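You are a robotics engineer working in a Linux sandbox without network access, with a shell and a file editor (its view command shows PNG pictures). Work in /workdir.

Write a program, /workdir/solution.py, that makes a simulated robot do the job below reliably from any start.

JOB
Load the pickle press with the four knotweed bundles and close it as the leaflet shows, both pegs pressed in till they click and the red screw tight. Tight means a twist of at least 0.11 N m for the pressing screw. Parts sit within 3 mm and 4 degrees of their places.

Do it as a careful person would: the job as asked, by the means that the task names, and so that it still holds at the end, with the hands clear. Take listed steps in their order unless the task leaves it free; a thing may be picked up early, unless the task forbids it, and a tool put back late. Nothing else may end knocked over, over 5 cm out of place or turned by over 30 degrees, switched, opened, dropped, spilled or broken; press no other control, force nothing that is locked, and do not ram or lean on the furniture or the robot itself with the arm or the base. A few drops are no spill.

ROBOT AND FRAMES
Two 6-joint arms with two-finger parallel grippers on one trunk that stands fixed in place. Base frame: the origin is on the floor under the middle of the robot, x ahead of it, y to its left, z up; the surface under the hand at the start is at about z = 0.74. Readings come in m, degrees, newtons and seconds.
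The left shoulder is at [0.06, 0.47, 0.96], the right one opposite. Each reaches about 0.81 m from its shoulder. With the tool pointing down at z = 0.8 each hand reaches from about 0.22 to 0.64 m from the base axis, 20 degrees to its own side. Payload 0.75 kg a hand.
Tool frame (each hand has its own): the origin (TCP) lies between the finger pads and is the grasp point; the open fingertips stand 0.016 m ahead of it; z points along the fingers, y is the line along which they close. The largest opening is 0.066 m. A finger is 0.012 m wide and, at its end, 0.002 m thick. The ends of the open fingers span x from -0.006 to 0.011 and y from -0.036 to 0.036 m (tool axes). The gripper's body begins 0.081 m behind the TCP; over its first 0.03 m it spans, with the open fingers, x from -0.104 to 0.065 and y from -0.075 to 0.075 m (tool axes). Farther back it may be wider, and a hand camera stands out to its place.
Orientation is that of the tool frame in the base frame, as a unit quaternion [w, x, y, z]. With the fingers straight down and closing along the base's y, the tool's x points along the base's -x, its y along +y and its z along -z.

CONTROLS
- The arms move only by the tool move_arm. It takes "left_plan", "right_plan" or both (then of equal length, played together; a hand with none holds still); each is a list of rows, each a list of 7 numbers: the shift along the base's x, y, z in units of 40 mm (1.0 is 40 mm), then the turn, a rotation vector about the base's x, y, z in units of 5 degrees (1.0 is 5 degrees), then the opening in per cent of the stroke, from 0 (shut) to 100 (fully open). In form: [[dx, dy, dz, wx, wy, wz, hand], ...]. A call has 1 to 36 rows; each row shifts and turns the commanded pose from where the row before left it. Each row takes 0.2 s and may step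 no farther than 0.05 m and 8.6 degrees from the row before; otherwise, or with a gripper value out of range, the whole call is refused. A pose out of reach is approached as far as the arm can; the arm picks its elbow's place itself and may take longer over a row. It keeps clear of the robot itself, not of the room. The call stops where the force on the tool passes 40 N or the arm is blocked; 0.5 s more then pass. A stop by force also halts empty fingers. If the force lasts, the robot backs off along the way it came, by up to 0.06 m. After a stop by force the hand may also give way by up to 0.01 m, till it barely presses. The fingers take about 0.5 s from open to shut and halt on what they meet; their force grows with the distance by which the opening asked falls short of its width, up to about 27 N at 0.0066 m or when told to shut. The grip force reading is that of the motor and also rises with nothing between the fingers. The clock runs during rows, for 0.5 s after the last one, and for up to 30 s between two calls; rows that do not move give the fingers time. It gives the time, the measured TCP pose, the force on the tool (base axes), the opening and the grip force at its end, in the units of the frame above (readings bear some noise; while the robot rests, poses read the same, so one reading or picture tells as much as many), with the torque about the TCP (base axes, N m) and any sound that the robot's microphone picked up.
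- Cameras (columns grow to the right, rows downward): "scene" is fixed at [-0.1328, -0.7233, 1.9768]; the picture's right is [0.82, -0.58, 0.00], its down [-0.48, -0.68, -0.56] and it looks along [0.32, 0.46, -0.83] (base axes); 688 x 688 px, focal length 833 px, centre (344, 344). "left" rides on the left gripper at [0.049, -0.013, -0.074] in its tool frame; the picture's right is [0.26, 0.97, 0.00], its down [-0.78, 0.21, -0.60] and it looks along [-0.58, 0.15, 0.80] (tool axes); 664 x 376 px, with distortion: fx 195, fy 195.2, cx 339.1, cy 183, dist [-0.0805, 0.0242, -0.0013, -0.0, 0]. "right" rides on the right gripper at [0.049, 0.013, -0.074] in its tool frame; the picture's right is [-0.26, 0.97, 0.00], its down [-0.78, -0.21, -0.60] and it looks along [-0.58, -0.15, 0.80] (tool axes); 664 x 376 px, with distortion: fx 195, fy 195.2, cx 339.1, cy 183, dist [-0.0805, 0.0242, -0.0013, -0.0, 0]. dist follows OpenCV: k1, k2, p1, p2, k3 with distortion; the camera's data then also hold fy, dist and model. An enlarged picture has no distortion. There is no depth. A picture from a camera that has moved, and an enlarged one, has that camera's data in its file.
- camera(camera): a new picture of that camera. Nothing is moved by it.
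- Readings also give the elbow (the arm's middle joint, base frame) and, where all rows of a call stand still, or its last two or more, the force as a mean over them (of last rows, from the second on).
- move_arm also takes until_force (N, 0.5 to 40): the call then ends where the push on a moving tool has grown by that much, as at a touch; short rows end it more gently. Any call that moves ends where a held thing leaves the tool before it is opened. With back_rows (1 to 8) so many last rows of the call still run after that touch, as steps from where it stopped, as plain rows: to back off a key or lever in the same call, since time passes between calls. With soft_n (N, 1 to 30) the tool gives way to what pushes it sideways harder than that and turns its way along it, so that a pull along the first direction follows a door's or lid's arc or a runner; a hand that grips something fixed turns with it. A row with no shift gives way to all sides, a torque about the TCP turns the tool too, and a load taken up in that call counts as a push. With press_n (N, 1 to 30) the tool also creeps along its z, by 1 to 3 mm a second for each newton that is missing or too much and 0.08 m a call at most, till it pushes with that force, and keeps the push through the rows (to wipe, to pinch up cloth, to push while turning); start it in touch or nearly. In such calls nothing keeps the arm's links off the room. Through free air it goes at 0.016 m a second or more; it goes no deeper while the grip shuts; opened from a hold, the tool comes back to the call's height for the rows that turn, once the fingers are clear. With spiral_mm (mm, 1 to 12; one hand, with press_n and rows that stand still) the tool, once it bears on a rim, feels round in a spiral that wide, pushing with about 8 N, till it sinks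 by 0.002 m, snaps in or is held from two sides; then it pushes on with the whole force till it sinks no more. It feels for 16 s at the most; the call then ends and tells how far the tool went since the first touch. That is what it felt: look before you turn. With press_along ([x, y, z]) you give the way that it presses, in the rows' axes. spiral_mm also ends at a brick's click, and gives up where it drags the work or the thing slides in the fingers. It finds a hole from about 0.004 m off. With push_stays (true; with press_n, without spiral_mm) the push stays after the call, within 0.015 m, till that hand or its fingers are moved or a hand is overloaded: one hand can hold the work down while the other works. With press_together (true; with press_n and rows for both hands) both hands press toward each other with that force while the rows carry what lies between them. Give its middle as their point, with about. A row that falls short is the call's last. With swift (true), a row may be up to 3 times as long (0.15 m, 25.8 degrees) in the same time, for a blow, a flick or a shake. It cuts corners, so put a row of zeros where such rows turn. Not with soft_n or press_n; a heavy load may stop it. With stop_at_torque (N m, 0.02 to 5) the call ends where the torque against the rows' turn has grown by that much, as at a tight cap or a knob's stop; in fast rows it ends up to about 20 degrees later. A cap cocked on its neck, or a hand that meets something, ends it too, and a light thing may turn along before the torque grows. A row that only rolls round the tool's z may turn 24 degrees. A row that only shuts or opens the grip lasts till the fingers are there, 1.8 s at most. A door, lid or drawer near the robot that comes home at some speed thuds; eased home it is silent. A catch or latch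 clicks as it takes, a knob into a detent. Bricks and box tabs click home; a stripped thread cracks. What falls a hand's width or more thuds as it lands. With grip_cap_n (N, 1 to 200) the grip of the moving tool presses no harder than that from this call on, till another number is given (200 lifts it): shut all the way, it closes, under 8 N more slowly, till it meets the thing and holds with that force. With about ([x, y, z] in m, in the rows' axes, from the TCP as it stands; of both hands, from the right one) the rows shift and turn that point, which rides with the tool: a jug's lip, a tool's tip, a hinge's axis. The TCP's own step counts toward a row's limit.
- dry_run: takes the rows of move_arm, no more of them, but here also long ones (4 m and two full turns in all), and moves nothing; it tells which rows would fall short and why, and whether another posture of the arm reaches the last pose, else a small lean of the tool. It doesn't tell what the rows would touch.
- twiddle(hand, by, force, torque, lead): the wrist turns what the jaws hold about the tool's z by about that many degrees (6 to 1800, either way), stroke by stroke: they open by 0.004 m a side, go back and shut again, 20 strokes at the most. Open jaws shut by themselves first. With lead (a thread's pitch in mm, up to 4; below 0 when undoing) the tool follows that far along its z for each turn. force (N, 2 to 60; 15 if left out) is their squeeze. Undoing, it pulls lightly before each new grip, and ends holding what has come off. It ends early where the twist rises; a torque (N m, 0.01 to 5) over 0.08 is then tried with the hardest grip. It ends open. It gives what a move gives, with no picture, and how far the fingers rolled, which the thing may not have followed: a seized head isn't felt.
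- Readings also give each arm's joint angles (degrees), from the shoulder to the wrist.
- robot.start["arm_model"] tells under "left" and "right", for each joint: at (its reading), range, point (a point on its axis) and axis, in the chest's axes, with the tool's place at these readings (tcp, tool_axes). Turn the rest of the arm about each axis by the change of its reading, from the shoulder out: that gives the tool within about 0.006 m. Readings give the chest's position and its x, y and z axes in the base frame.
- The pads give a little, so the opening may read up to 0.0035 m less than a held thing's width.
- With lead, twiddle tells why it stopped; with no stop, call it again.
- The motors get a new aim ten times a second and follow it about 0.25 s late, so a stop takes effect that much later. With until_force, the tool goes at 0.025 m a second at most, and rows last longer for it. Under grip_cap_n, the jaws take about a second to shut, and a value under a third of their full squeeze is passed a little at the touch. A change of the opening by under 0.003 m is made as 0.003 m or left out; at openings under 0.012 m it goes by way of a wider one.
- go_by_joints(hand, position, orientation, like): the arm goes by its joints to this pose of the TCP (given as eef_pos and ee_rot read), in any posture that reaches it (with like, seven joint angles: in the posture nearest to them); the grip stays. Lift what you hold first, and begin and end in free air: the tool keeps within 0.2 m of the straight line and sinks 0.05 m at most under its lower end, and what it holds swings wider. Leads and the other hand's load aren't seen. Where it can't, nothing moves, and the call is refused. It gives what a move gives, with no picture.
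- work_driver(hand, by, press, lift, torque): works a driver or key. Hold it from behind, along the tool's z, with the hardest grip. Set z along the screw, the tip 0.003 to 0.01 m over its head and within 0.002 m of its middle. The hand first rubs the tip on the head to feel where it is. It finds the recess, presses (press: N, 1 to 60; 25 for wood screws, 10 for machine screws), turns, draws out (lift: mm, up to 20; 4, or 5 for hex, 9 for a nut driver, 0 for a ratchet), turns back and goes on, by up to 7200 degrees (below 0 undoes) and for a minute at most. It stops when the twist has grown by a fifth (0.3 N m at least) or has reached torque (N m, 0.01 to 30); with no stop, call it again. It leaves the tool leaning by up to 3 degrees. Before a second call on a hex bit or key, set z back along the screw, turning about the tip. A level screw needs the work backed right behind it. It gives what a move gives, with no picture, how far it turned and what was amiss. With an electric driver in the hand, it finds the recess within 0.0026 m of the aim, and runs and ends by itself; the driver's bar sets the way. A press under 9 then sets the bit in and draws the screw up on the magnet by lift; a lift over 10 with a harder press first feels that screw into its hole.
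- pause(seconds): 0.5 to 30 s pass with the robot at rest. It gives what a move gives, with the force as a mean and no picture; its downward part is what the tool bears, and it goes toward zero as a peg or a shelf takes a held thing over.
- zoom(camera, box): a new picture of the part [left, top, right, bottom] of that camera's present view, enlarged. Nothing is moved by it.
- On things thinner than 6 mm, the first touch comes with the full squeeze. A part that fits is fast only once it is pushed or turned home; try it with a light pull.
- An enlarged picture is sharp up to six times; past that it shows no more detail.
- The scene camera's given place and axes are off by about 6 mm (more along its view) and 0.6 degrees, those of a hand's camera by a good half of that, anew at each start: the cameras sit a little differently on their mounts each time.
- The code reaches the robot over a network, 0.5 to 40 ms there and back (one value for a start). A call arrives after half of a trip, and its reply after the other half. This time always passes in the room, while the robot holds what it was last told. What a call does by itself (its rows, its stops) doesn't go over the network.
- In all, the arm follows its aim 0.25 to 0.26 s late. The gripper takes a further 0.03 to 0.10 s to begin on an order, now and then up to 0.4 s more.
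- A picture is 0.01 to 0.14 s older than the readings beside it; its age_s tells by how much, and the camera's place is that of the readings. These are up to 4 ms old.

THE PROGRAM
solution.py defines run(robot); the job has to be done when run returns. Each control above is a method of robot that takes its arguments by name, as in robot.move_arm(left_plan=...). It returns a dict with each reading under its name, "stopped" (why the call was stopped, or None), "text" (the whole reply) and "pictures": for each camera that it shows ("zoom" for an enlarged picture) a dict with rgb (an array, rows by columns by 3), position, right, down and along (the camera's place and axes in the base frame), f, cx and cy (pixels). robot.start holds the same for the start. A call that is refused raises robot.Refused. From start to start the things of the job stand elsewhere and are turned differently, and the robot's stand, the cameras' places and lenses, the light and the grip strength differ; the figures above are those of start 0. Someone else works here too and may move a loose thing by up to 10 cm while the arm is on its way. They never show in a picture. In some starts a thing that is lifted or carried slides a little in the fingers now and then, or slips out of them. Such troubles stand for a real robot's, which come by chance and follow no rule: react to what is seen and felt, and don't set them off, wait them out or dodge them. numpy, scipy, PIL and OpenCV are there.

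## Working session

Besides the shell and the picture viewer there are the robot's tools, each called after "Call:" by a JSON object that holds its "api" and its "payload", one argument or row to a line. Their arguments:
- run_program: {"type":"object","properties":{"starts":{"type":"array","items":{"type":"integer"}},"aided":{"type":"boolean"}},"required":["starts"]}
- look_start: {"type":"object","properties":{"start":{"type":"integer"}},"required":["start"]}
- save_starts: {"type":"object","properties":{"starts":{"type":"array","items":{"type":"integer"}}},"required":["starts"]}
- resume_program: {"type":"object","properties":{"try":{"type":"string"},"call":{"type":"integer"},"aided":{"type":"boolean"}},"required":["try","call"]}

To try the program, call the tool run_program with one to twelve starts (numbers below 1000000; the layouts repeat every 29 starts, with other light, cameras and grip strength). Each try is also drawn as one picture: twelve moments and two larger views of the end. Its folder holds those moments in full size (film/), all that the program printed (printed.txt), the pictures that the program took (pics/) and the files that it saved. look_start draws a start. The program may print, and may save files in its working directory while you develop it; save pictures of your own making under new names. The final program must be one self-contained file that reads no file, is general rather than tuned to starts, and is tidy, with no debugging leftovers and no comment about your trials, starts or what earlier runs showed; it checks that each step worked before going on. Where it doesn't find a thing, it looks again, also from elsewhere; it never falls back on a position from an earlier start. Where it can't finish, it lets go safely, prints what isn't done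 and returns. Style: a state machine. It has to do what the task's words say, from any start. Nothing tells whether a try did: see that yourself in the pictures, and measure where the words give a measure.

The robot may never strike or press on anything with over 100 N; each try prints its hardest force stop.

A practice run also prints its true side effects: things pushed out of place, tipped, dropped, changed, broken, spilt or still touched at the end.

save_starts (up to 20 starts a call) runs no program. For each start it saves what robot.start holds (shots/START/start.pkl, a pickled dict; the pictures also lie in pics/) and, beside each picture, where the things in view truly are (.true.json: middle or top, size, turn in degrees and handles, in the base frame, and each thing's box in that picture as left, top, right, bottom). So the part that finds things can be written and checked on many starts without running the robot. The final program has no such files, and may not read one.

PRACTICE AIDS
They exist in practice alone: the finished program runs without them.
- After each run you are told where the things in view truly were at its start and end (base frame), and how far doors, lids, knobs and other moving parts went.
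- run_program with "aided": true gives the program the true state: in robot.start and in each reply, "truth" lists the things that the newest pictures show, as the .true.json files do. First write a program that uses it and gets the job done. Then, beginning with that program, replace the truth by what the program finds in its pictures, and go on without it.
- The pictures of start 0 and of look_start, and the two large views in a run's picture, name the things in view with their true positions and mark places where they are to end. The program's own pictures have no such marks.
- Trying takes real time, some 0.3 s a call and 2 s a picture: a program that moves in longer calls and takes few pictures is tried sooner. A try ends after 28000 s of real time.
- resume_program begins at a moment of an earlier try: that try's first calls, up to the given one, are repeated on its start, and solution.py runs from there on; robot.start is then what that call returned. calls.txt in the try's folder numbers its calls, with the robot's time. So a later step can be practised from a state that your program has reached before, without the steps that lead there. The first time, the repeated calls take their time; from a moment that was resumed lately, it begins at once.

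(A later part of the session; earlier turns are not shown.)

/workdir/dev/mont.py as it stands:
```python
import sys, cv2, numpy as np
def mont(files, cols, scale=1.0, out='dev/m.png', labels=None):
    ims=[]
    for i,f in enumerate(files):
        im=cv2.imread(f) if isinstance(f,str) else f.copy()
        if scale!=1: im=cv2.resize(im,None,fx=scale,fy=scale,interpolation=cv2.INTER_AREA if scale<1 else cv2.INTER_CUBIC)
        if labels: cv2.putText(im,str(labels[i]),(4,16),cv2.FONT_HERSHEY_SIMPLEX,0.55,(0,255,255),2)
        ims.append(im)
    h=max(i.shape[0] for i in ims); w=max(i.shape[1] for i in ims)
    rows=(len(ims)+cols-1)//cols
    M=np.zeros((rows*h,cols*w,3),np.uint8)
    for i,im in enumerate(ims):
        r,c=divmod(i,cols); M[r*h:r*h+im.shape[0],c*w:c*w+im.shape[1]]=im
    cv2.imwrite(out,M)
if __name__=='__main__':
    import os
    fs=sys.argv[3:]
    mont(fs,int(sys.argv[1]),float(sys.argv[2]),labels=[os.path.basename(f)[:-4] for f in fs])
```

Call:
{"api": "run_program", "payload": {
  "starts": [8]
}}

```text
start 8: the program ran to its end; ended at 0 s after 10 calls; force stops 0; side effects: none; picture: runs/003_start8/film.png
truly, at the start (base frame, m): pickle press tub middle [0.483, 0.029, 0.773], turned -10.0 degrees; drain grid middle [0.51, 0.216, 0.761], turned 0.0 degrees; knotweed bundle middle [0.474, 0.462, 0.754], turned -86.0 degrees; knotweed bundle middle [0.483, 0.343, 0.762], turned -2.0 degrees; knotweed bundle middle [0.537, 0.339, 0.762], turned 1.0 degrees; knotweed bundle middle [0.74, 0.381, 0.754], turned -158.0 degrees; pressing plate middle [0.511, -0.149, 0.758], turned -6.0 degrees; pickle press lid middle [0.5, -0.269, 0.761], turned -6.0 degrees; locking peg middle [0.486, -0.475, 0.75], turned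 -179.0 degrees; locking peg middle [0.361, -0.472, 0.75], turned -3.0 degrees; pressing screw middle [0.606, -0.518, 0.753], turned 135.0 degrees; pickle press board middle [0.501, -0.253, 0.754], turned -96.0 degrees; knotweed bundle board middle [0.51, 0.278, 0.744], turned -90.0 degrees
truly, at the end (base frame, m): pickle press tub middle [0.483, 0.029, 0.773], turned -10.0 degrees; drain grid middle [0.51, 0.216, 0.761], turned 0.0 degrees; knotweed bundle middle [0.474, 0.462, 0.754], turned -86.0 degrees; knotweed bundle middle [0.483, 0.343, 0.762], turned -2.0 degrees; knotweed bundle middle [0.537, 0.339, 0.762], turned 1.0 degrees; knotweed bundle middle [0.74, 0.381, 0.754], turned -158.0 degrees; pressing plate middle [0.511, -0.149, 0.758], turned -6.0 degrees; pickle press lid middle [0.5, -0.269, 0.761], turned -6.0 degrees; locking peg middle [0.486, -0.475, 0.75], turned -179.0 degrees; locking peg middle [0.361, -0.472, 0.75], turned -3.0 degrees; pressing screw middle [0.606, -0.518, 0.753], turned 135.0 degrees; pickle press board middle [0.501, -0.253, 0.754], turned -96.0 degrees; knotweed bundle board middle [0.51, 0.278, 0.744], turned -90.0 degrees
 0.3874, -0.7064, -0.5924]), 'f': 1833.2, 'cx': 696.1, 'cy': 493.7, 'age_s': 0.069, 'rgb': (688, 688, 3)}
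{'position': array([-0.0457,  1.0332,  1.6071]), 'right': array([-0.8768, -0.4808,  0.    ]), 'down': array([-0.2849,  0.5195, -0.8056]), 'along': array([ 0.3874, -0.7064, -0.5924]), 'f': 5194.0, 'cx': 1857.6, 'cy': 940.3, 'age_s': 0.109, 'rgb': (688, 688, 3)}
{'position': array([-0.0457,  1.0332,  1.6071]), 'right': array([-0.8768, -0.4808,  0.    ]), 'down': array([-0.2849,  0.5195, -0.8056]), 'along': array([ 0.3874, -0.7064, -0.5924]), 'f': 5194.0, 'cx': 1398.9, 'cy': 1169.6, 'age_s': 0.083, 'rgb': (688, 688, 3)}
{'position': array([-0.0457,  1.0332,  1.6071]), 'right': array([-0.8768, -0.4808,  0.    ]), 'down': array([-0.2849,  0.5195, -0.8056]), 'along': array([ 0.3874, -0.7064, -0.5924]), 'f': 5194.0, 'cx': 1169.6, 'cy': 1226.9, 'age_s': 0.066, 'rgb': (688, 688, 3)}
{'position': array([-0.0457,  1.0332,  1.6071]), 'right': array([-0.8768, -0.4808,  0.    ]), 'down': array([-0.2849,  0.5195, -0.8056]), 'along': array([ 0.3874, -0.7064, -0.5924]), 'f': 5194.0, 'cx': 1742.9, 'cy': 481.6, 'age_s': 0.106, 'rgb': (688, 688, 3)}
{'position': array([-0.0457,  1.0332,  1.6071]), 'right': array([-0.8768, -0.4808,  0.    ]), 'down': array([-0.2849,  0.5195, -0.8056]), 'along': array([ 0.3874, -0.7064, -0.5924]), 'f': 5194.0, 'cx': 1398.9, 'cy': 653.6, 'age_s': 0.069, 'rgb': (688, 688, 3)}
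{'position': array([-0.0457,  1.0332,  1.6071]), 'right': array([-0.8768, -0.4808,  0.    ]), 'down': array([-0.2849,  0.5195, -0.8056]), 'along': array([ 0.3874, -0.7064, -0.5924]), 'f': 5194.0, 'cx': 997.6, 'cy': 768.3, 'age_s': 0.109, 'rgb': (688, 688, 3)}
{'position': array([-0.0457,  1.0332,  1.6071]), 'right': array([-0.8768, -0.4808,  0.    ]), 'down': array([-0.2849,  0.5195, -0.8056]), 'along': array([ 0.3874, -0.7064, -0.5924]), 'f': 3895.5, 'cx': 275.2, 'cy': 275.2, 'age_s': 0.092, 'rgb': (688, 688, 3)}
{'position': array([-0.0457,  1.0332,  1.6071]), 'right': array([-0.8768, -0.4808,  0.    ]), 'down': array([-0.2849,  0.5195, -0.8056]), 'along': array([ 0.3874, -0.7064, -0.5924]), 'f': 4452.0, 'cx': -176.9, 'cy': 756.8, 'age_s': 0.066, 'rgb': (688, 688, 3)}
{'position': array([-0.0457,  1.0332,  1.6071]), 'right': array([-0.8768, -0.4808,  0.    ]), 'down': array([-0.2849,  0.5195, -0.8056]), 'along': array([ 0.3874, -0.7064, -0.5924]), 'f': 4155.2, 'cx': 660.5, 'cy': -73.4, 'age_s': 0.049, 'rgb': (688, 688, 3)}
4.59 times; it has an f, cx and cy of its own
```

```bash
cd /workdir; ls runs/003_start8 runs/003_start8/*/; cat runs/003_start8/calls.txt; python3 dev/mont.py 3 0.9 runs/003_start8/pics/00[2-7]*zoom*.png
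```

```text
runs/003_start8:
calls.txt
film
film.png
pics
printed.txt
solution.py

runs/003_start8/film/:
00_0s.png
01_0s.png
02_0s.png
03_0s.png
04_0s.png
05_0s.png
06_0s.png
07_0s.png
08_0s.png
09_0s.png
10_0s.png
11_0s.png

runs/003_start8/pics/:
000_left.json
000_left.png
000_right.json
000_right.png
000_scene.json
000_scene.png
001_zoom.json
001_zoom.png
002_zoom.json
002_zoom.png
003_zoom.json
003_zoom.png
004_zoom.json
004_zoom.png
005_zoom.json
005_zoom.png
006_zoom.json
006_zoom.png
007_zoom.json
007_zoom.png
008_zoom.json
008_zoom.png
009_zoom.json
009_zoom.png
010_zoom.json
010_zoom.png
1 0.1 s zoom
2 0.1 s zoom
3 0.1 s zoom
4 0.2 s zoom
5 0.2 s zoom
6 0.2 s zoom
7 0.3 s zoom
8 0.3 s zoom
9 0.4 s zoom
10 0.4 s zoom
```

View /workdir/dev/m.png

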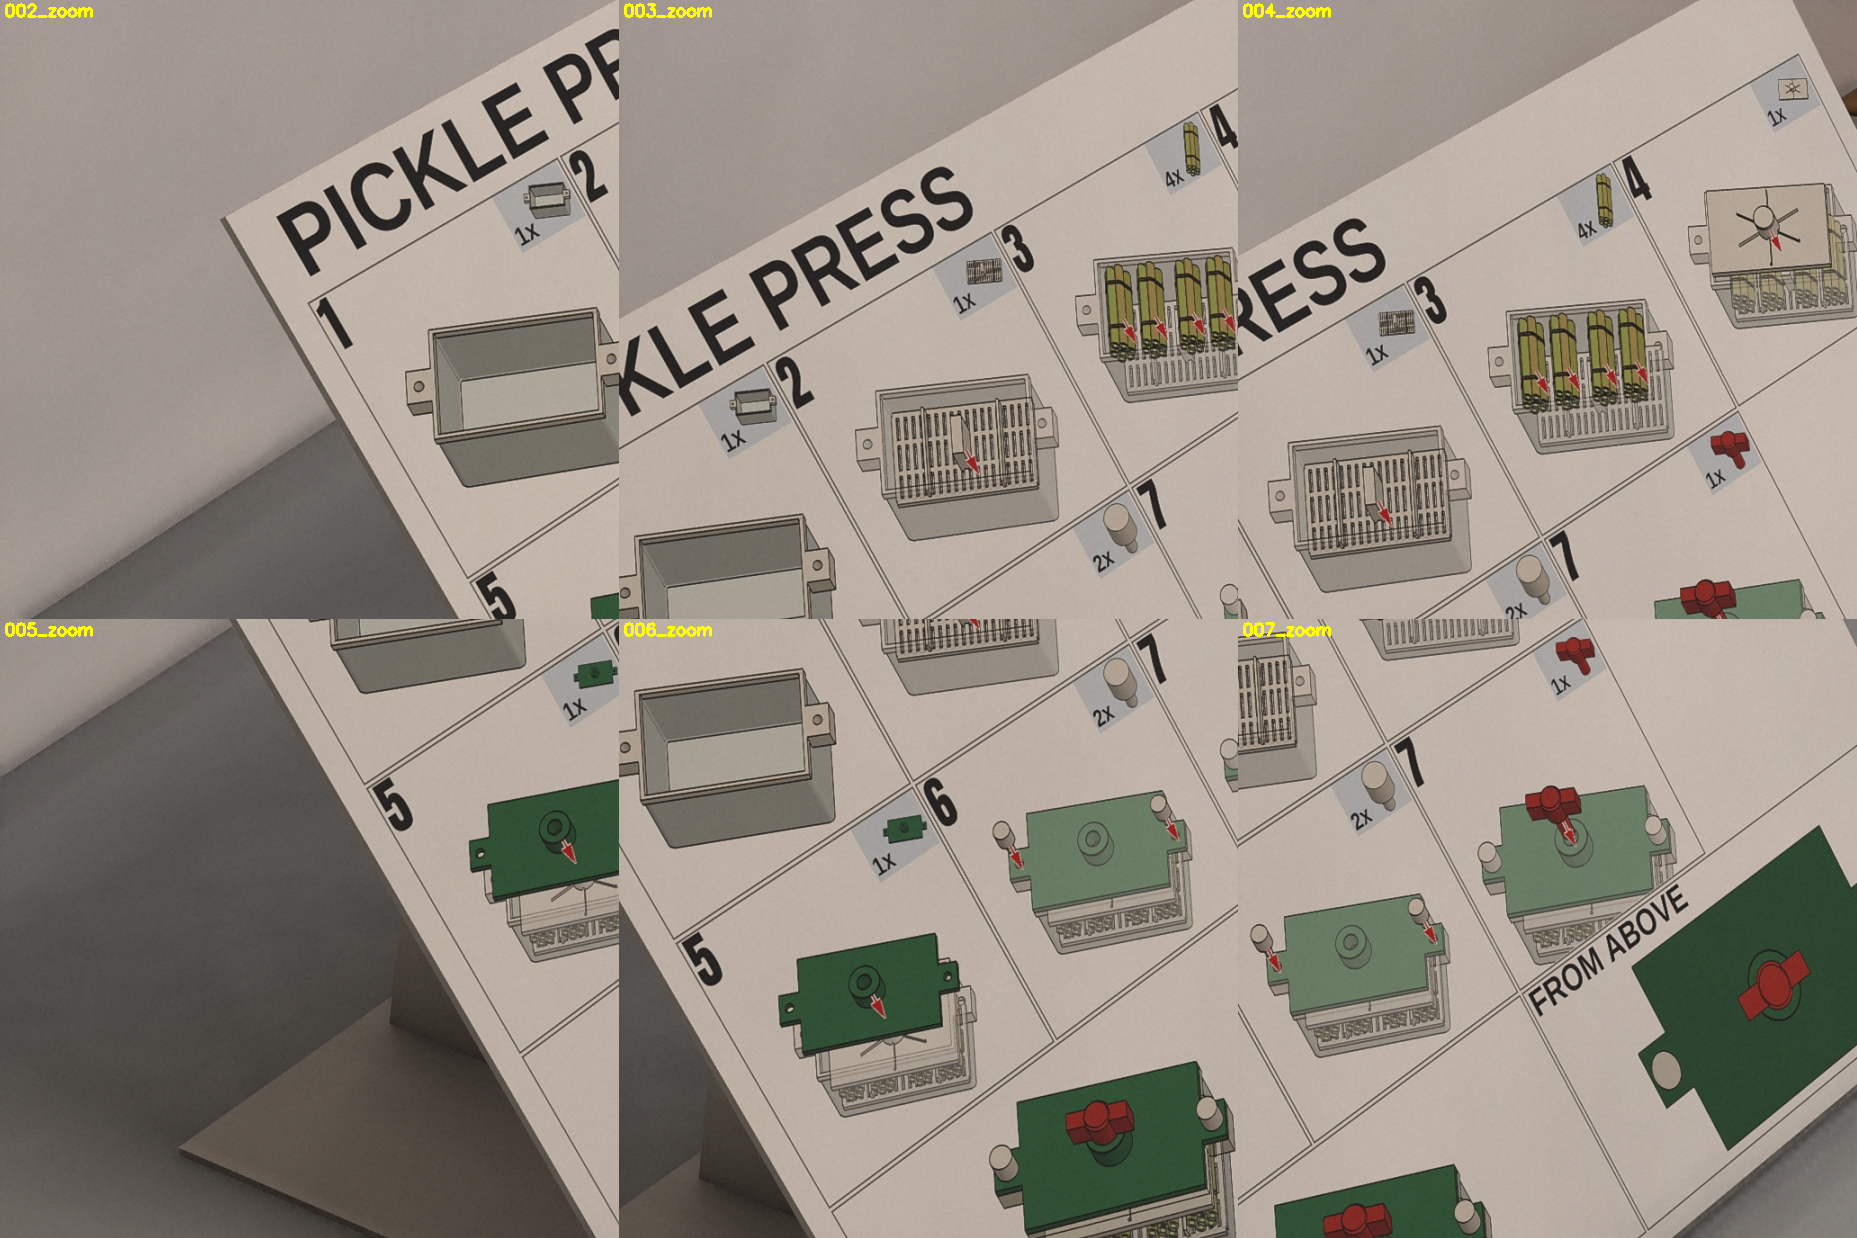

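View /workdir/runs/003_start8/film.png

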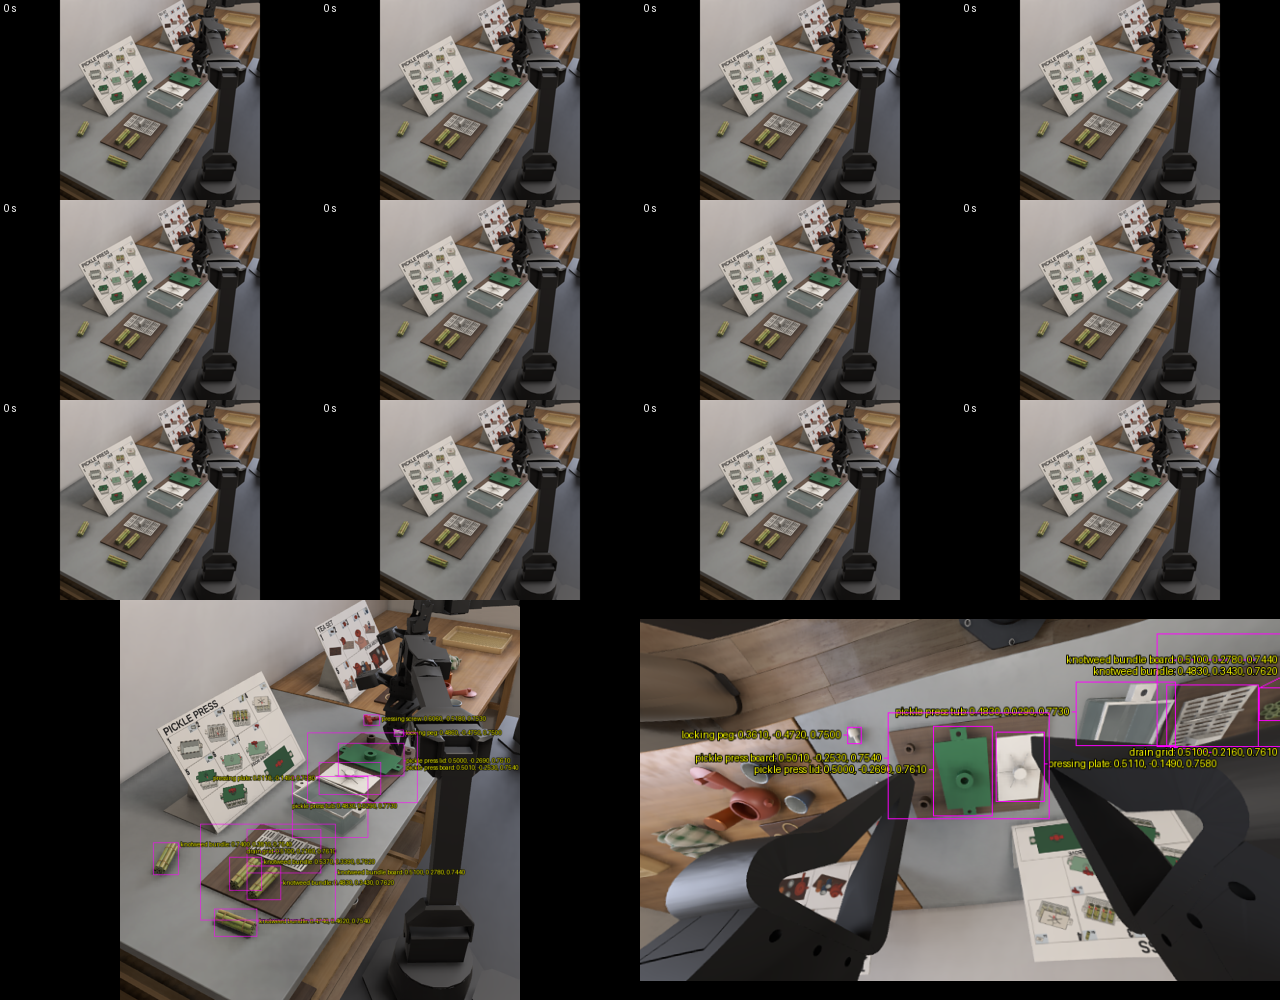

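```bash
cd /workdir; python3 dev/mont.py 3 0.95 runs/003_start8/pics/00[89]*zoom*.png runs/003_start8/pics/010*zoom*.png
```

```text
(no output)
```

View /workdir/dev/m.png

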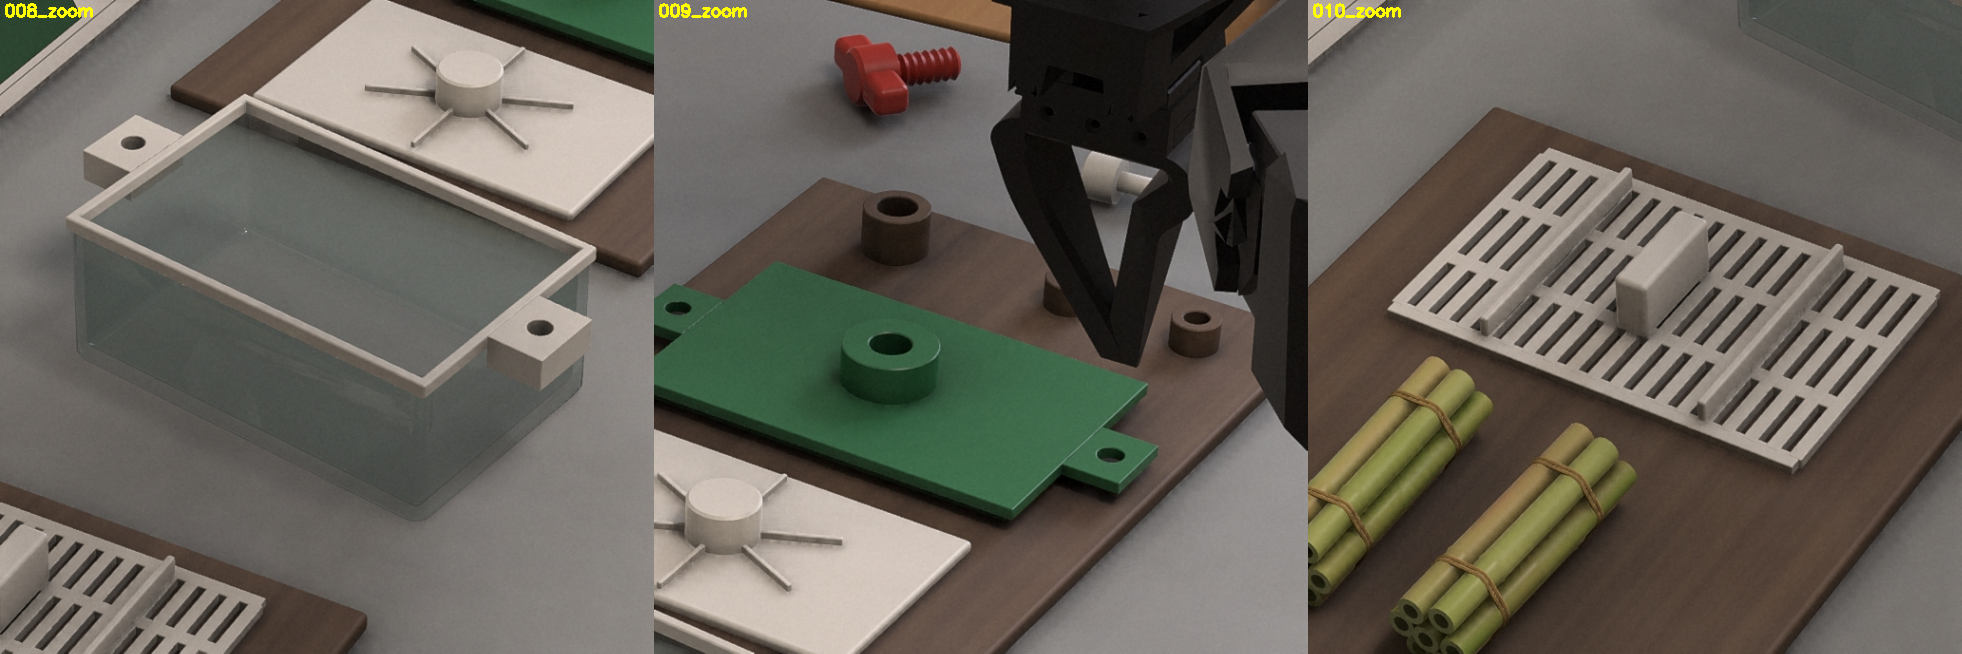

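Call:
{"api": "look_start", "payload": {
  "start": 8
}}

```text
clock: 0.0
left_eef_pos: [0.267, 0.1114, 1.067]
left_ee_rot: [-0.003, 0.002, 1.0, 0.007]
left_ft_force: [-0.3, -0.5, -0.8]
left_moment: [-0.03, -0.01, 0.01]
left_width: 0.066
left_grasp_force: 0.2
left_joint angles: [60.0, 11.5, 0.0, 73.8, 0.0, 95.7, 59.7]
left_elbow: [0.119, 0.368, 1.242]
right_eef_pos: [0.3554, -0.2189, 1.0525]
right_ee_rot: [-0.005, -0.002, 1.0, -0.004]
right_ft_force: [-0.6, -0.5, -0.5]
right_moment: [0.01, 0.03, 0.01]
right_width: 0.066
right_grasp_force: 0.1
right_joint angles: [40.4, 6.0, 0.0, 84.0, 0.0, 90.9, 40.2]
right_elbow: [0.129, -0.4109, 1.2521]
chest position: [0.0002, -0.0001, 0.9598]
chest axes: [[1.0, 0.0, 0.0], [0.0, 1.0, 0.0], [0.0, 0.0, 1.0]]
pictures: runs/004_start8/pics/000_scene.png, runs/004_start8/pics/000_right.png, runs/004_start8/pics/000_left.png
```

```bash
cd /workdir; python3 - <<'E'
import json,pickle,numpy as np
for s in range(32):
    d=pickle.load(open(f'/workdir/shots/{s}/start.pkl','rb'))
    sc=d['pictures']['scene']
    print(s, sc['position'].round(2), sc['f'], np.round(d['left_eef_pos'],2), np.round(d['right_eef_pos'],2), d['chest position'], d['pictures']['left']['f'], d['pictures']['left']['cx'],d['pictures']['left']['dist'], d['arm_model']['left']['point'][1])
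E
cat shots/8/pics/000_right.true.json
```

```text
0 [-0.13 -0.72  1.98] 832.6 [0.34 0.1  0.99] [ 0.32 -0.15  1.04] [-0.0001, -0.0002, 0.9602] 195.0 339.1 [-0.0805  0.0242 -0.0013 -0.      0.    ] [0.06, 0.47, 0.0]
1 [-0.02 -0.73  1.99] 891.4 [0.39 0.14 0.97] [ 0.26 -0.13  1.1 ] [-0.0001, -0.0, 0.9603] 195.0 339.1 [-0.0805  0.0242 -0.0013 -0.      0.    ] [0.06, 0.47, 0.0]
2 [-0.31 -1.08  2.12] 945.1 [0.35 0.23 1.05] [ 0.28 -0.08  1.05] [-0.0001, 0.0, 0.9598] 195.0 339.1 [-0.0805  0.0242 -0.0013 -0.      0.    ] [0.06, 0.47, 0.0]
3 [0.21 0.83 1.58] 740.1 [0.32 0.14 1.02] [ 0.34 -0.1   1.01] [-0.0, 0.0, 0.9601] 195.0 339.1 [-0.0805  0.0242 -0.0013 -0.      0.    ] [0.06, 0.47, 0.0]
4 [0.12 0.57 1.69] 664.3 [0.33 0.13 0.99] [ 0.38 -0.17  0.97] [-0.0003, 0.0001, 0.96] 195.0 339.1 [-0.0805  0.0242 -0.0013 -0.      0.    ] [0.06, 0.47, 0.0]
5 [0.03 0.56 1.62] 721.9 [0.32 0.14 1.01] [ 0.27 -0.11  1.08] [-0.0, 0.0002, 0.96] 195.0 339.1 [-0.0805  0.0242 -0.0013 -0.      0.    ] [0.06, 0.47, 0.0]
6 [-0.35 -1.16  2.01] 945.1 [0.33 0.11 1.03] [ 0.32 -0.15  1.03] [-0.0001, 0.0001, 0.9602] 195.0 339.1 [-0.0805  0.0242 -0.0013 -0.      0.    ] [0.06, 0.47, 0.0]
7 [ 0.01 -0.65  1.99] 843.4 [0.31 0.16 1.07] [ 0.32 -0.15  1.02] [-0.0, 0.0001, 0.9601] 195.0 339.1 [-0.0805  0.0242 -0.0013 -0.      0.    ] [0.06, 0.47, 0.0]
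8 [-0.05  1.03  1.61] 905.9 [0.27 0.11 1.07] [ 0.36 -0.22  1.05] [0.0002, -0.0001, 0.9598] 195.0 339.1 [-0.0805  0.0242 -0.0013 -0.      0.    ] [0.06, 0.47, 0.0]
9 [-0.19  1.22  2.06] 945.1 [0.32 0.16 1.07] [ 0.32 -0.14  1.06] [0.0, -0.0001, 0.96] 195.0 339.1 [-0.0805  0.0242 -0.0013 -0.      0.    ] [0.06, 0.47, 0.0]
10 [-0.04  0.75  1.9 ] 945.1 [0.34 0.09 1.02] [ 0.41 -0.29  1.01] [0.0, 0.0001, 0.96] 195.0 339.1 [-0.0805  0.0242 -0.0013 -0.      0.    ] [0.06, 0.47, 0.0]
11 [0.13 0.88 1.47] 706.6 [0.36 0.26 1.02] [ 0.35 -0.06  1.  ] [0.0, 0.0, 0.96] 195.0 339.1 [-0.0805  0.0242 -0.0013 -0.      0.    ] [0.06, 0.47, 0.0]
12 [-0.44 -1.12  1.97] 945.1 [0.32 0.15 1.03] [ 0.34 -0.1   0.97] [-0.0001, 0.0, 0.9599] 195.0 339.1 [-0.0805  0.0242 -0.0013 -0.      0.    ] [0.06, 0.47, 0.0]
13 [-0.06  0.61  1.98] 864.0 [0.33 0.12 1.04] [ 0.35 -0.22  1.08] [-0.0, -0.0001, 0.96] 195.0 339.1 [-0.0805  0.0242 -0.0013 -0.      0.    ] [0.06, 0.47, 0.0]
14 [-0.02 -0.02  1.88] 599.7 [0.37 0.28 1.  ] [ 0.28 -0.05  1.04] [0.0001, 0.0002, 0.96] 195.0 339.1 [-0.0805  0.0242 -0.0013 -0.      0.    ] [0.06, 0.47, 0.0]
15 [-0.31 -1.24  2.05] 945.1 [0.34 0.1  1.  ] [ 0.36 -0.21  1.05] [0.0001, -0.0001, 0.96] 195.0 339.1 [-0.0805  0.0242 -0.0013 -0.      0.    ] [0.06, 0.47, 0.0]
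16 [ 0.18 -0.68  1.62] 721.9 [0.39 0.27 1.04] [ 0.27 -0.1   1.08] [-0.0, 0.0001, 0.9599] 195.0 339.1 [-0.0805  0.0242 -0.0013 -0.      0.    ] [0.06, 0.47, 0.0]
17 [0.08 0.75 2.01] 945.1 [0.38 0.18 1.  ] [ 0.34 -0.1   1.03] [-0.0, -0.0, 0.9599] 195.0 339.1 [-0.0805  0.0242 -0.0013 -0.      0.    ] [0.06, 0.47, 0.0]
18 [-0.26  0.77  1.88] 945.1 [0.34 0.11 1.01] [ 0.27 -0.1   1.07] [-0.0001, 0.0001, 0.9599] 195.0 339.1 [-0.0805  0.0242 -0.0013 -0.      0.    ] [0.06, 0.47, 0.0]
19 [0.13 0.61 1.49] 749.7 [0.27 0.09 1.07] [ 0.35 -0.23  1.08] [-0.0002, 0.0, 0.9599] 195.0 339.1 [-0.0805  0.0242 -0.0013 -0.      0.    ] [0.06, 0.47, 0.0]
20 [0.09 0.63 1.71] 630.9 [0.38 0.17 0.97] [ 0.27 -0.1   1.08] [0.0, -0.0001, 0.9601] 195.0 339.1 [-0.0805  0.0242 -0.0013 -0.      0.    ] [0.06, 0.47, 0.0]
21 [0.09 0.77 1.49] 679.7 [0.34 0.11 1.04] [ 0.31 -0.16  1.1 ] [-0.0001, 0.0001, 0.9601] 195.0 339.1 [-0.0805  0.0242 -0.0013 -0.      0.    ] [0.06, 0.47, 0.0]
22 [-0.08  1.14  2.2 ] 945.1 [0.32 0.14 1.06] [ 0.31 -0.17  1.06] [-0.0, 0.0002, 0.9599] 195.0 339.1 [-0.0805  0.0242 -0.0013 -0.      0.    ] [0.06, 0.47, 0.0]
23 [-0.26  0.95  2.25] 945.1 [0.32 0.14 1.05] [ 0.34 -0.1   1.03] [0.0002, 0.0, 0.96] 195.0 339.1 [-0.0805  0.0242 -0.0013 -0.      0.    ] [0.06, 0.47, 0.0]
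24 [0.24 0.79 1.48] 733.3 [0.34 0.1  1.04] [ 0.32 -0.15  1.03] [-0.0, 0.0001, 0.9599] 195.0 339.1 [-0.0805  0.0242 -0.0013 -0.      0.    ] [0.06, 0.47, 0.0]
25 [0.01 0.76 2.02] 833.0 [0.37 0.19 1.01] [ 0.35 -0.05  0.97] [-0.0, -0.0001, 0.96] 195.0 339.1 [-0.0805  0.0242 -0.0013 -0.      0.    ] [0.06, 0.47, 0.0]
26 [0.02 0.83 1.98] 945.1 [0.32 0.15 1.02] [ 0.34 -0.08  1.01] [0.0, 0.0001, 0.96] 195.0 339.1 [-0.0805  0.0242 -0.0013 -0.      0.    ] [0.06, 0.47, 0.0]
27 [-0.57  1.65  2.22] 945.1 [0.37 0.18 0.99] [ 0.39 -0.14  0.97] [0.0001, 0.0, 0.9598] 195.0 339.1 [-0.0805  0.0242 -0.0013 -0.      0.    ] [0.06, 0.47, 0.0]
28 [0.19 0.49 1.76] 645.2 [0.27 0.1  1.06] [ 0.31 -0.17  1.07] [0.0, -0.0001, 0.96] 195.0 339.1 [-0.0805  0.0242 -0.0013 -0.      0.    ] [0.06, 0.47, 0.0]
29 [-0.01 -0.04  2.22] 767.5 [0.33 0.12 0.99] [ 0.37 -0.19  1.  ] [-0.0002, -0.0, 0.96] 195.0 339.1 [-0.0805  0.0242 -0.0013 -0.      0.    ] [0.06, 0.47, 0.0]
30 [0.01 0.35 1.72] 698.2 [0.33 0.12 1.05] [ 0.38 -0.26  1.05] [-0.0001, -0.0001, 0.9601] 195.0 339.1 [-0.0805  0.0242 -0.0013 -0.      0.    ] [0.06, 0.47, 0.0]
31 [0.15 0.83 1.53] 731.6 [0.35 0.23 1.09] [ 0.28 -0.06  1.05] [0.0001, -0.0001, 0.9599] 195.0 339.1 [-0.0805  0.0242 -0.0013 -0.      0.    ] [0.06, 0.47, 0.0]
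{"time_s": 0.0, "things": [{"name": "pickle press tub", "centre": [0.483, 0.029, 0.773], "size": [0.216, 0.108, 0.066], "yaw": -10.0, "tilt": 0, "foot_top_z": [0.74, 0.806], "box": [451, 66, 554, 130]}, {"name": "drain grid", "centre": [0.51, 0.216, 0.761], "size": [0.156, 0.096, 0.026], "yaw": 0.0, "tilt": 0, "foot_top_z": [0.748, 0.774], "box": [546, 69, 639, 132]}, {"name": "knotweed bundle", "centre": [0.474, 0.462, 0.754], "size": [0.03, 0.088, 0.027], "yaw": -86.0, "tilt": 0, "foot_top_z": [0.74, 0.767]}, {"name": "knotweed bundle", "centre": [0.483, 0.343, 0.762], "size": [0.03, 0.088, 0.027], "yaw": -2.0, "tilt": 0, "foot_top_z": [0.748, 0.775], "box": [641, 72, 725, 105]}, {"name": "knotweed bundle", "centre": [0.537, 0.339, 0.762], "size": [0.03, 0.088, 0.027], "yaw": 1.0, "tilt": 0, "foot_top_z": [0.748, 0.775]}, {"name": "knotweed bundle", "centre": [0.74, 0.381, 0.754], "size": [0.03, 0.088, 0.027], "yaw": -158.0, "tilt": 0, "foot_top_z": [0.74, 0.767]}, {"name": "pressing plate", "centre": [0.511, -0.149, 0.758], "size": [0.156, 0.096, 0.021], "yaw": -6.0, "tilt": 0, "foot_top_z": [0.748, 0.769], "box": [368, 118, 418, 190]}, {"name": "pickle press lid", "centre": [0.5, -0.269, 0.761], "size": [0.216, 0.108, 0.027], "yaw": -6.0, "tilt": 0, "foot_top_z": [0.748, 0.775], "box": [304, 112, 364, 205]}, {"name": "locking peg", "centre": [0.486, -0.475, 0.75], "size": [0.02, 0.02, 0.031], "yaw": -179.0, "tilt": 90, "foot_top_z": [0.74, 0.76]}, {"name": "locking peg", "centre": [0.361, -0.472, 0.75], "size": [0.02, 0.02, 0.031], "yaw": -3.0, "tilt": 90, "foot_top_z": [0.74, 0.76], "box": [214, 113, 228, 130]}, {"name": "pressing screw", "centre": [0.606, -0.518, 0.753], "size": [0.056, 0.026, 0.049], "yaw": 135.0, "tilt": 90, "foot_top_z": [0.74, 0.766]}, {"name":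 "pickle press board", "centre": [0.501, -0.253, 0.754], "size": [0.32, 0.23, 0.028], "yaw": -96.0, "tilt": 0, "foot_top_z": [0.74, 0.768], "box": [257, 98, 424, 207]}, {"name": "knotweed bundle board", "centre": [0.51, 0.278, 0.744], "size": [0.25, 0.22, 0.008], "yaw": -90.0, "tilt": 0, "foot_top_z": [0.74, 0.748], "box": [535, 16, 738, 132]}]}
```

View /workdir/runs/004_start8/pics/000_scene.png

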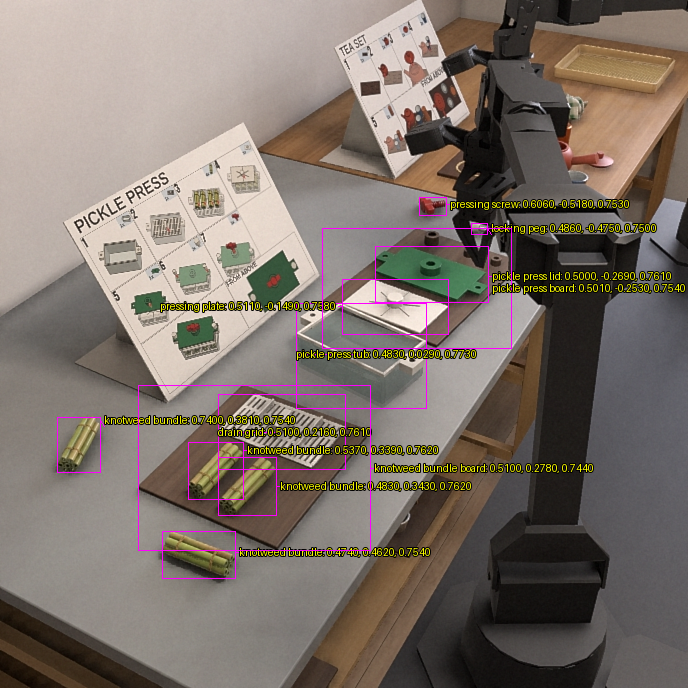

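```bash
cd /workdir; cat > solution.py <<'E'
import numpy as np, time, os
def run(robot):
    print(os.getcwd(), os.listdir('.'), os.cpu_count())
    print(robot.start.get('truth'))
    def show(tag,r,t0):
        print(tag, 'dt %.1f'%(time.time()-t0), r['clock'], r['stopped'], list(r['pictures'].keys()), r['left_eef_pos'], r['left_ee_rot'], r['left_ft_force'], r['left_joint angles'], r['left_width'])
    t0=time.time(); r=robot.move_arm(left_plan=[[0,0,0,0,0,0,100]]); show('zero',r,t0); print(r['text']); print(r.keys())
    t0=time.time(); r=robot.move_arm(left_plan=[[0,0,0,0,0,0,100]]); show('zero',r,t0)
    t0=time.time(); r=robot.move_arm(left_plan=[[0.5,1,-0.5,0,0,0,100]]*4); show('move',r,t0)
    t0=time.time(); r=robot.pause(seconds=1); show('pause',r,t0)
    for k in range(3):
        t0=time.time(); r=robot.move_arm(left_plan=[[0,0,0,0,0,0,100]]); show('zero',r,t0)
    for k in range(8):
        t0=time.time(); r=robot.move_arm(left_plan=[[0.05,0,0,0,0,0,100]]); show('+2x',r,t0)
    for k in range(8):
        t0=time.time(); r=robot.move_arm(left_plan=[[-0.05,0,0,0,0,0,100]]); show('-2x',r,t0)
    for k in range(6):
        t0=time.time(); r=robot.move_arm(left_plan=[[0,0,0.05,0,0,0,100]]); show('+2z',r,t0)
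    t0=time.time(); r=robot.zoom(camera='left',box=[239,83,439,283]); print(time.time()-t0, {k:(v if k!='rgb' else v.shape) for k,v in r['pictures']['zoom'].items()}, r.keys())
    t0=time.time(); r=robot.zoom(camera='left',box=[139,20,539,300]); print(time.time()-t0, {k:(v if k!='rgb' else v.shape) for k,v in r['pictures']['zoom'].items()})
    t0=time.time(); r=robot.camera(camera='left'); print(time.time()-t0, r.keys(), r.get('truth'))
    r=robot.dry_run(left_plan=[[5,0,0,0,0,0,100],[5,0,0,0,0,0,100]]); print(r)
E
```

```text
(no output)
```

Call:
{"api": "run_program", "payload": {
  "starts": [8],
  "aided": true
}}

```text
start 8: the program ran to its end; ended at 23 s after 33 calls; force stops 0; side effects: none; picture: runs/005_start8/film.png
truly, at the start (base frame, m): pickle press tub middle [0.483, 0.029, 0.773], turned -10.0 degrees; drain grid middle [0.51, 0.216, 0.761], turned 0.0 degrees; knotweed bundle middle [0.474, 0.462, 0.754], turned -86.0 degrees; knotweed bundle middle [0.483, 0.343, 0.762], turned -2.0 degrees; knotweed bundle middle [0.537, 0.339, 0.762], turned 1.0 degrees; knotweed bundle middle [0.74, 0.381, 0.754], turned -158.0 degrees; pressing plate middle [0.511, -0.149, 0.758], turned -6.0 degrees; pickle press lid middle [0.5, -0.269, 0.761], turned -6.0 degrees; locking peg middle [0.486, -0.475, 0.75], turned -179.0 degrees; locking peg middle [0.361, -0.472, 0.75], turned -3.0 degrees; pressing screw middle [0.606, -0.518, 0.753], turned 135.0 degrees; pickle press board middle [0.501, -0.253, 0.754], turned -96.0 degrees; knotweed bundle board middle [0.51, 0.278, 0.744], turned -90.0 degrees
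truly, at the end (base frame, m): pickle press tub middle [0.483, 0.029, 0.773], turned -10.0 degrees; drain grid middle [0.51, 0.216, 0.761], turned 0.0 degrees; knotweed bundle middle [0.474, 0.462, 0.754], turned -86.0 degrees; knotweed bundle middle [0.483, 0.343, 0.762], turned -2.0 degrees; knotweed bundle middle [0.537, 0.339, 0.762], turned 1.0 degrees; knotweed bundle middle [0.74, 0.381, 0.754], turned -158.0 degrees; pressing plate middle [0.511, -0.149, 0.758], turned -6.0 degrees; pickle press lid middle [0.5, -0.269, 0.761], turned -6.0 degrees; locking peg middle [0.361, -0.472, 0.75], turned -3.0 degrees; knotweed bundle board middle [0.51, 0.278, 0.744], turned -90.0 degrees; pickle press board middle [0.501, -0.253, 0.754], turned -96.0 degrees
1, 0.278, 0.744], 'size': [0.25, 0.22, 0.008], 'yaw': -90.0, 'tilt': 0, 'foot_top_z': [0.74, 0.748]}, {'name': 'pickle press board', 'centre': [0.501, -0.253, 0.754], 'size': [0.32, 0.23, 0.028], 'yaw': -96.0, 'tilt': 0, 'foot_top_z': [0.74, 0.768]}]
{'stopped': None, 'text': 'left hand would fall short: row 2 (row 2: the arm is stretched; short by 0.17 m and 0.0 degrees; no clear posture reaches the last pose from here)', 'left hand would fall short': 'row 2 (row 2: the arm is stretched; short by 0.17 m and 0.0 degrees; no clear posture reaches the last pose from here)', 'truth': [{'name': 'pickle press tub', 'centre': [0.483, 0.029, 0.773], 'size': [0.216, 0.108, 0.066], 'yaw': -10.0, 'tilt': 0, 'foot_top_z': [0.74, 0.806]}, {'name': 'drain grid', 'centre': [0.51, 0.216, 0.761], 'size': [0.156, 0.096, 0.026], 'yaw': 0.0, 'tilt': 0, 'foot_top_z': [0.748, 0.774]}, {'name': 'knotweed bundle', 'centre': [0.474, 0.462, 0.754], 'size': [0.03, 0.088, 0.027], 'yaw': -86.0, 'tilt': 0, 'foot_top_z': [0.74, 0.767]}, {'name':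 'knotweed bundle', 'centre': [0.483, 0.343, 0.762], 'size': [0.03, 0.088, 0.027], 'yaw': -2.0, 'tilt': 0, 'foot_top_z': [0.748, 0.775]}, {'name': 'knotweed bundle', 'centre': [0.537, 0.339, 0.762], 'size': [0.03, 0.088, 0.027], 'yaw': 1.0, 'tilt': 0, 'foot_top_z': [0.748, 0.775]}, {'name': 'knotweed bundle', 'centre': [0.74, 0.381, 0.754], 'size': [0.03, 0.088, 0.027], 'yaw': -158.0, 'tilt': 0, 'foot_top_z': [0.74, 0.767]}, {'name': 'pressing plate', 'centre': [0.511, -0.149, 0.758], 'size': [0.156, 0.096, 0.021], 'yaw': -6.0, 'tilt': 0, 'foot_top_z': [0.748, 0.769]}, {'name': 'pickle press lid', 'centre': [0.5, -0.269, 0.761], 'size': [0.216, 0.108, 0.027], 'yaw': -6.0, 'tilt': 0, 'foot_top_z': [0.748, 0.775]}, {'name': 'locking peg', 'centre': [0.486, -0.475, 0.75], 'size': [0.02, 0.02, 0.031], 'yaw': -179.0, 'tilt': 90, 'foot_top_z': [0.74, 0.76]}, {'name': 'locking peg', 'centre': [0.361, -0.472, 0.75], 'size': [0.02, 0.02, 0.031], 'yaw': -3.0, 'tilt': 90, 'foot_top_z': [0.74, 0.76]}, {'name': 'pressing screw', 'centre': [0.606, -0.518, 0.753], 'size': [0.056, 0.026, 0.049], 'yaw': 135.0, 'tilt': 90, 'foot_top_z': [0.74, 0.766]}, {'name': 'knotweed bundle board', 'centre': [0.51, 0.278, 0.744], 'size': [0.25, 0.22, 0.008], 'yaw': -90.0, 'tilt': 0, 'foot_top_z': [0.74, 0.748]}, {'name': 'pickle press board', 'centre': [0.501, -0.253, 0.754], 'size': [0.32, 0.23, 0.028], 'yaw': -96.0, 'tilt': 0, 'foot_top_z': [0.74, 0.768]}], 'pictures': {}}
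```

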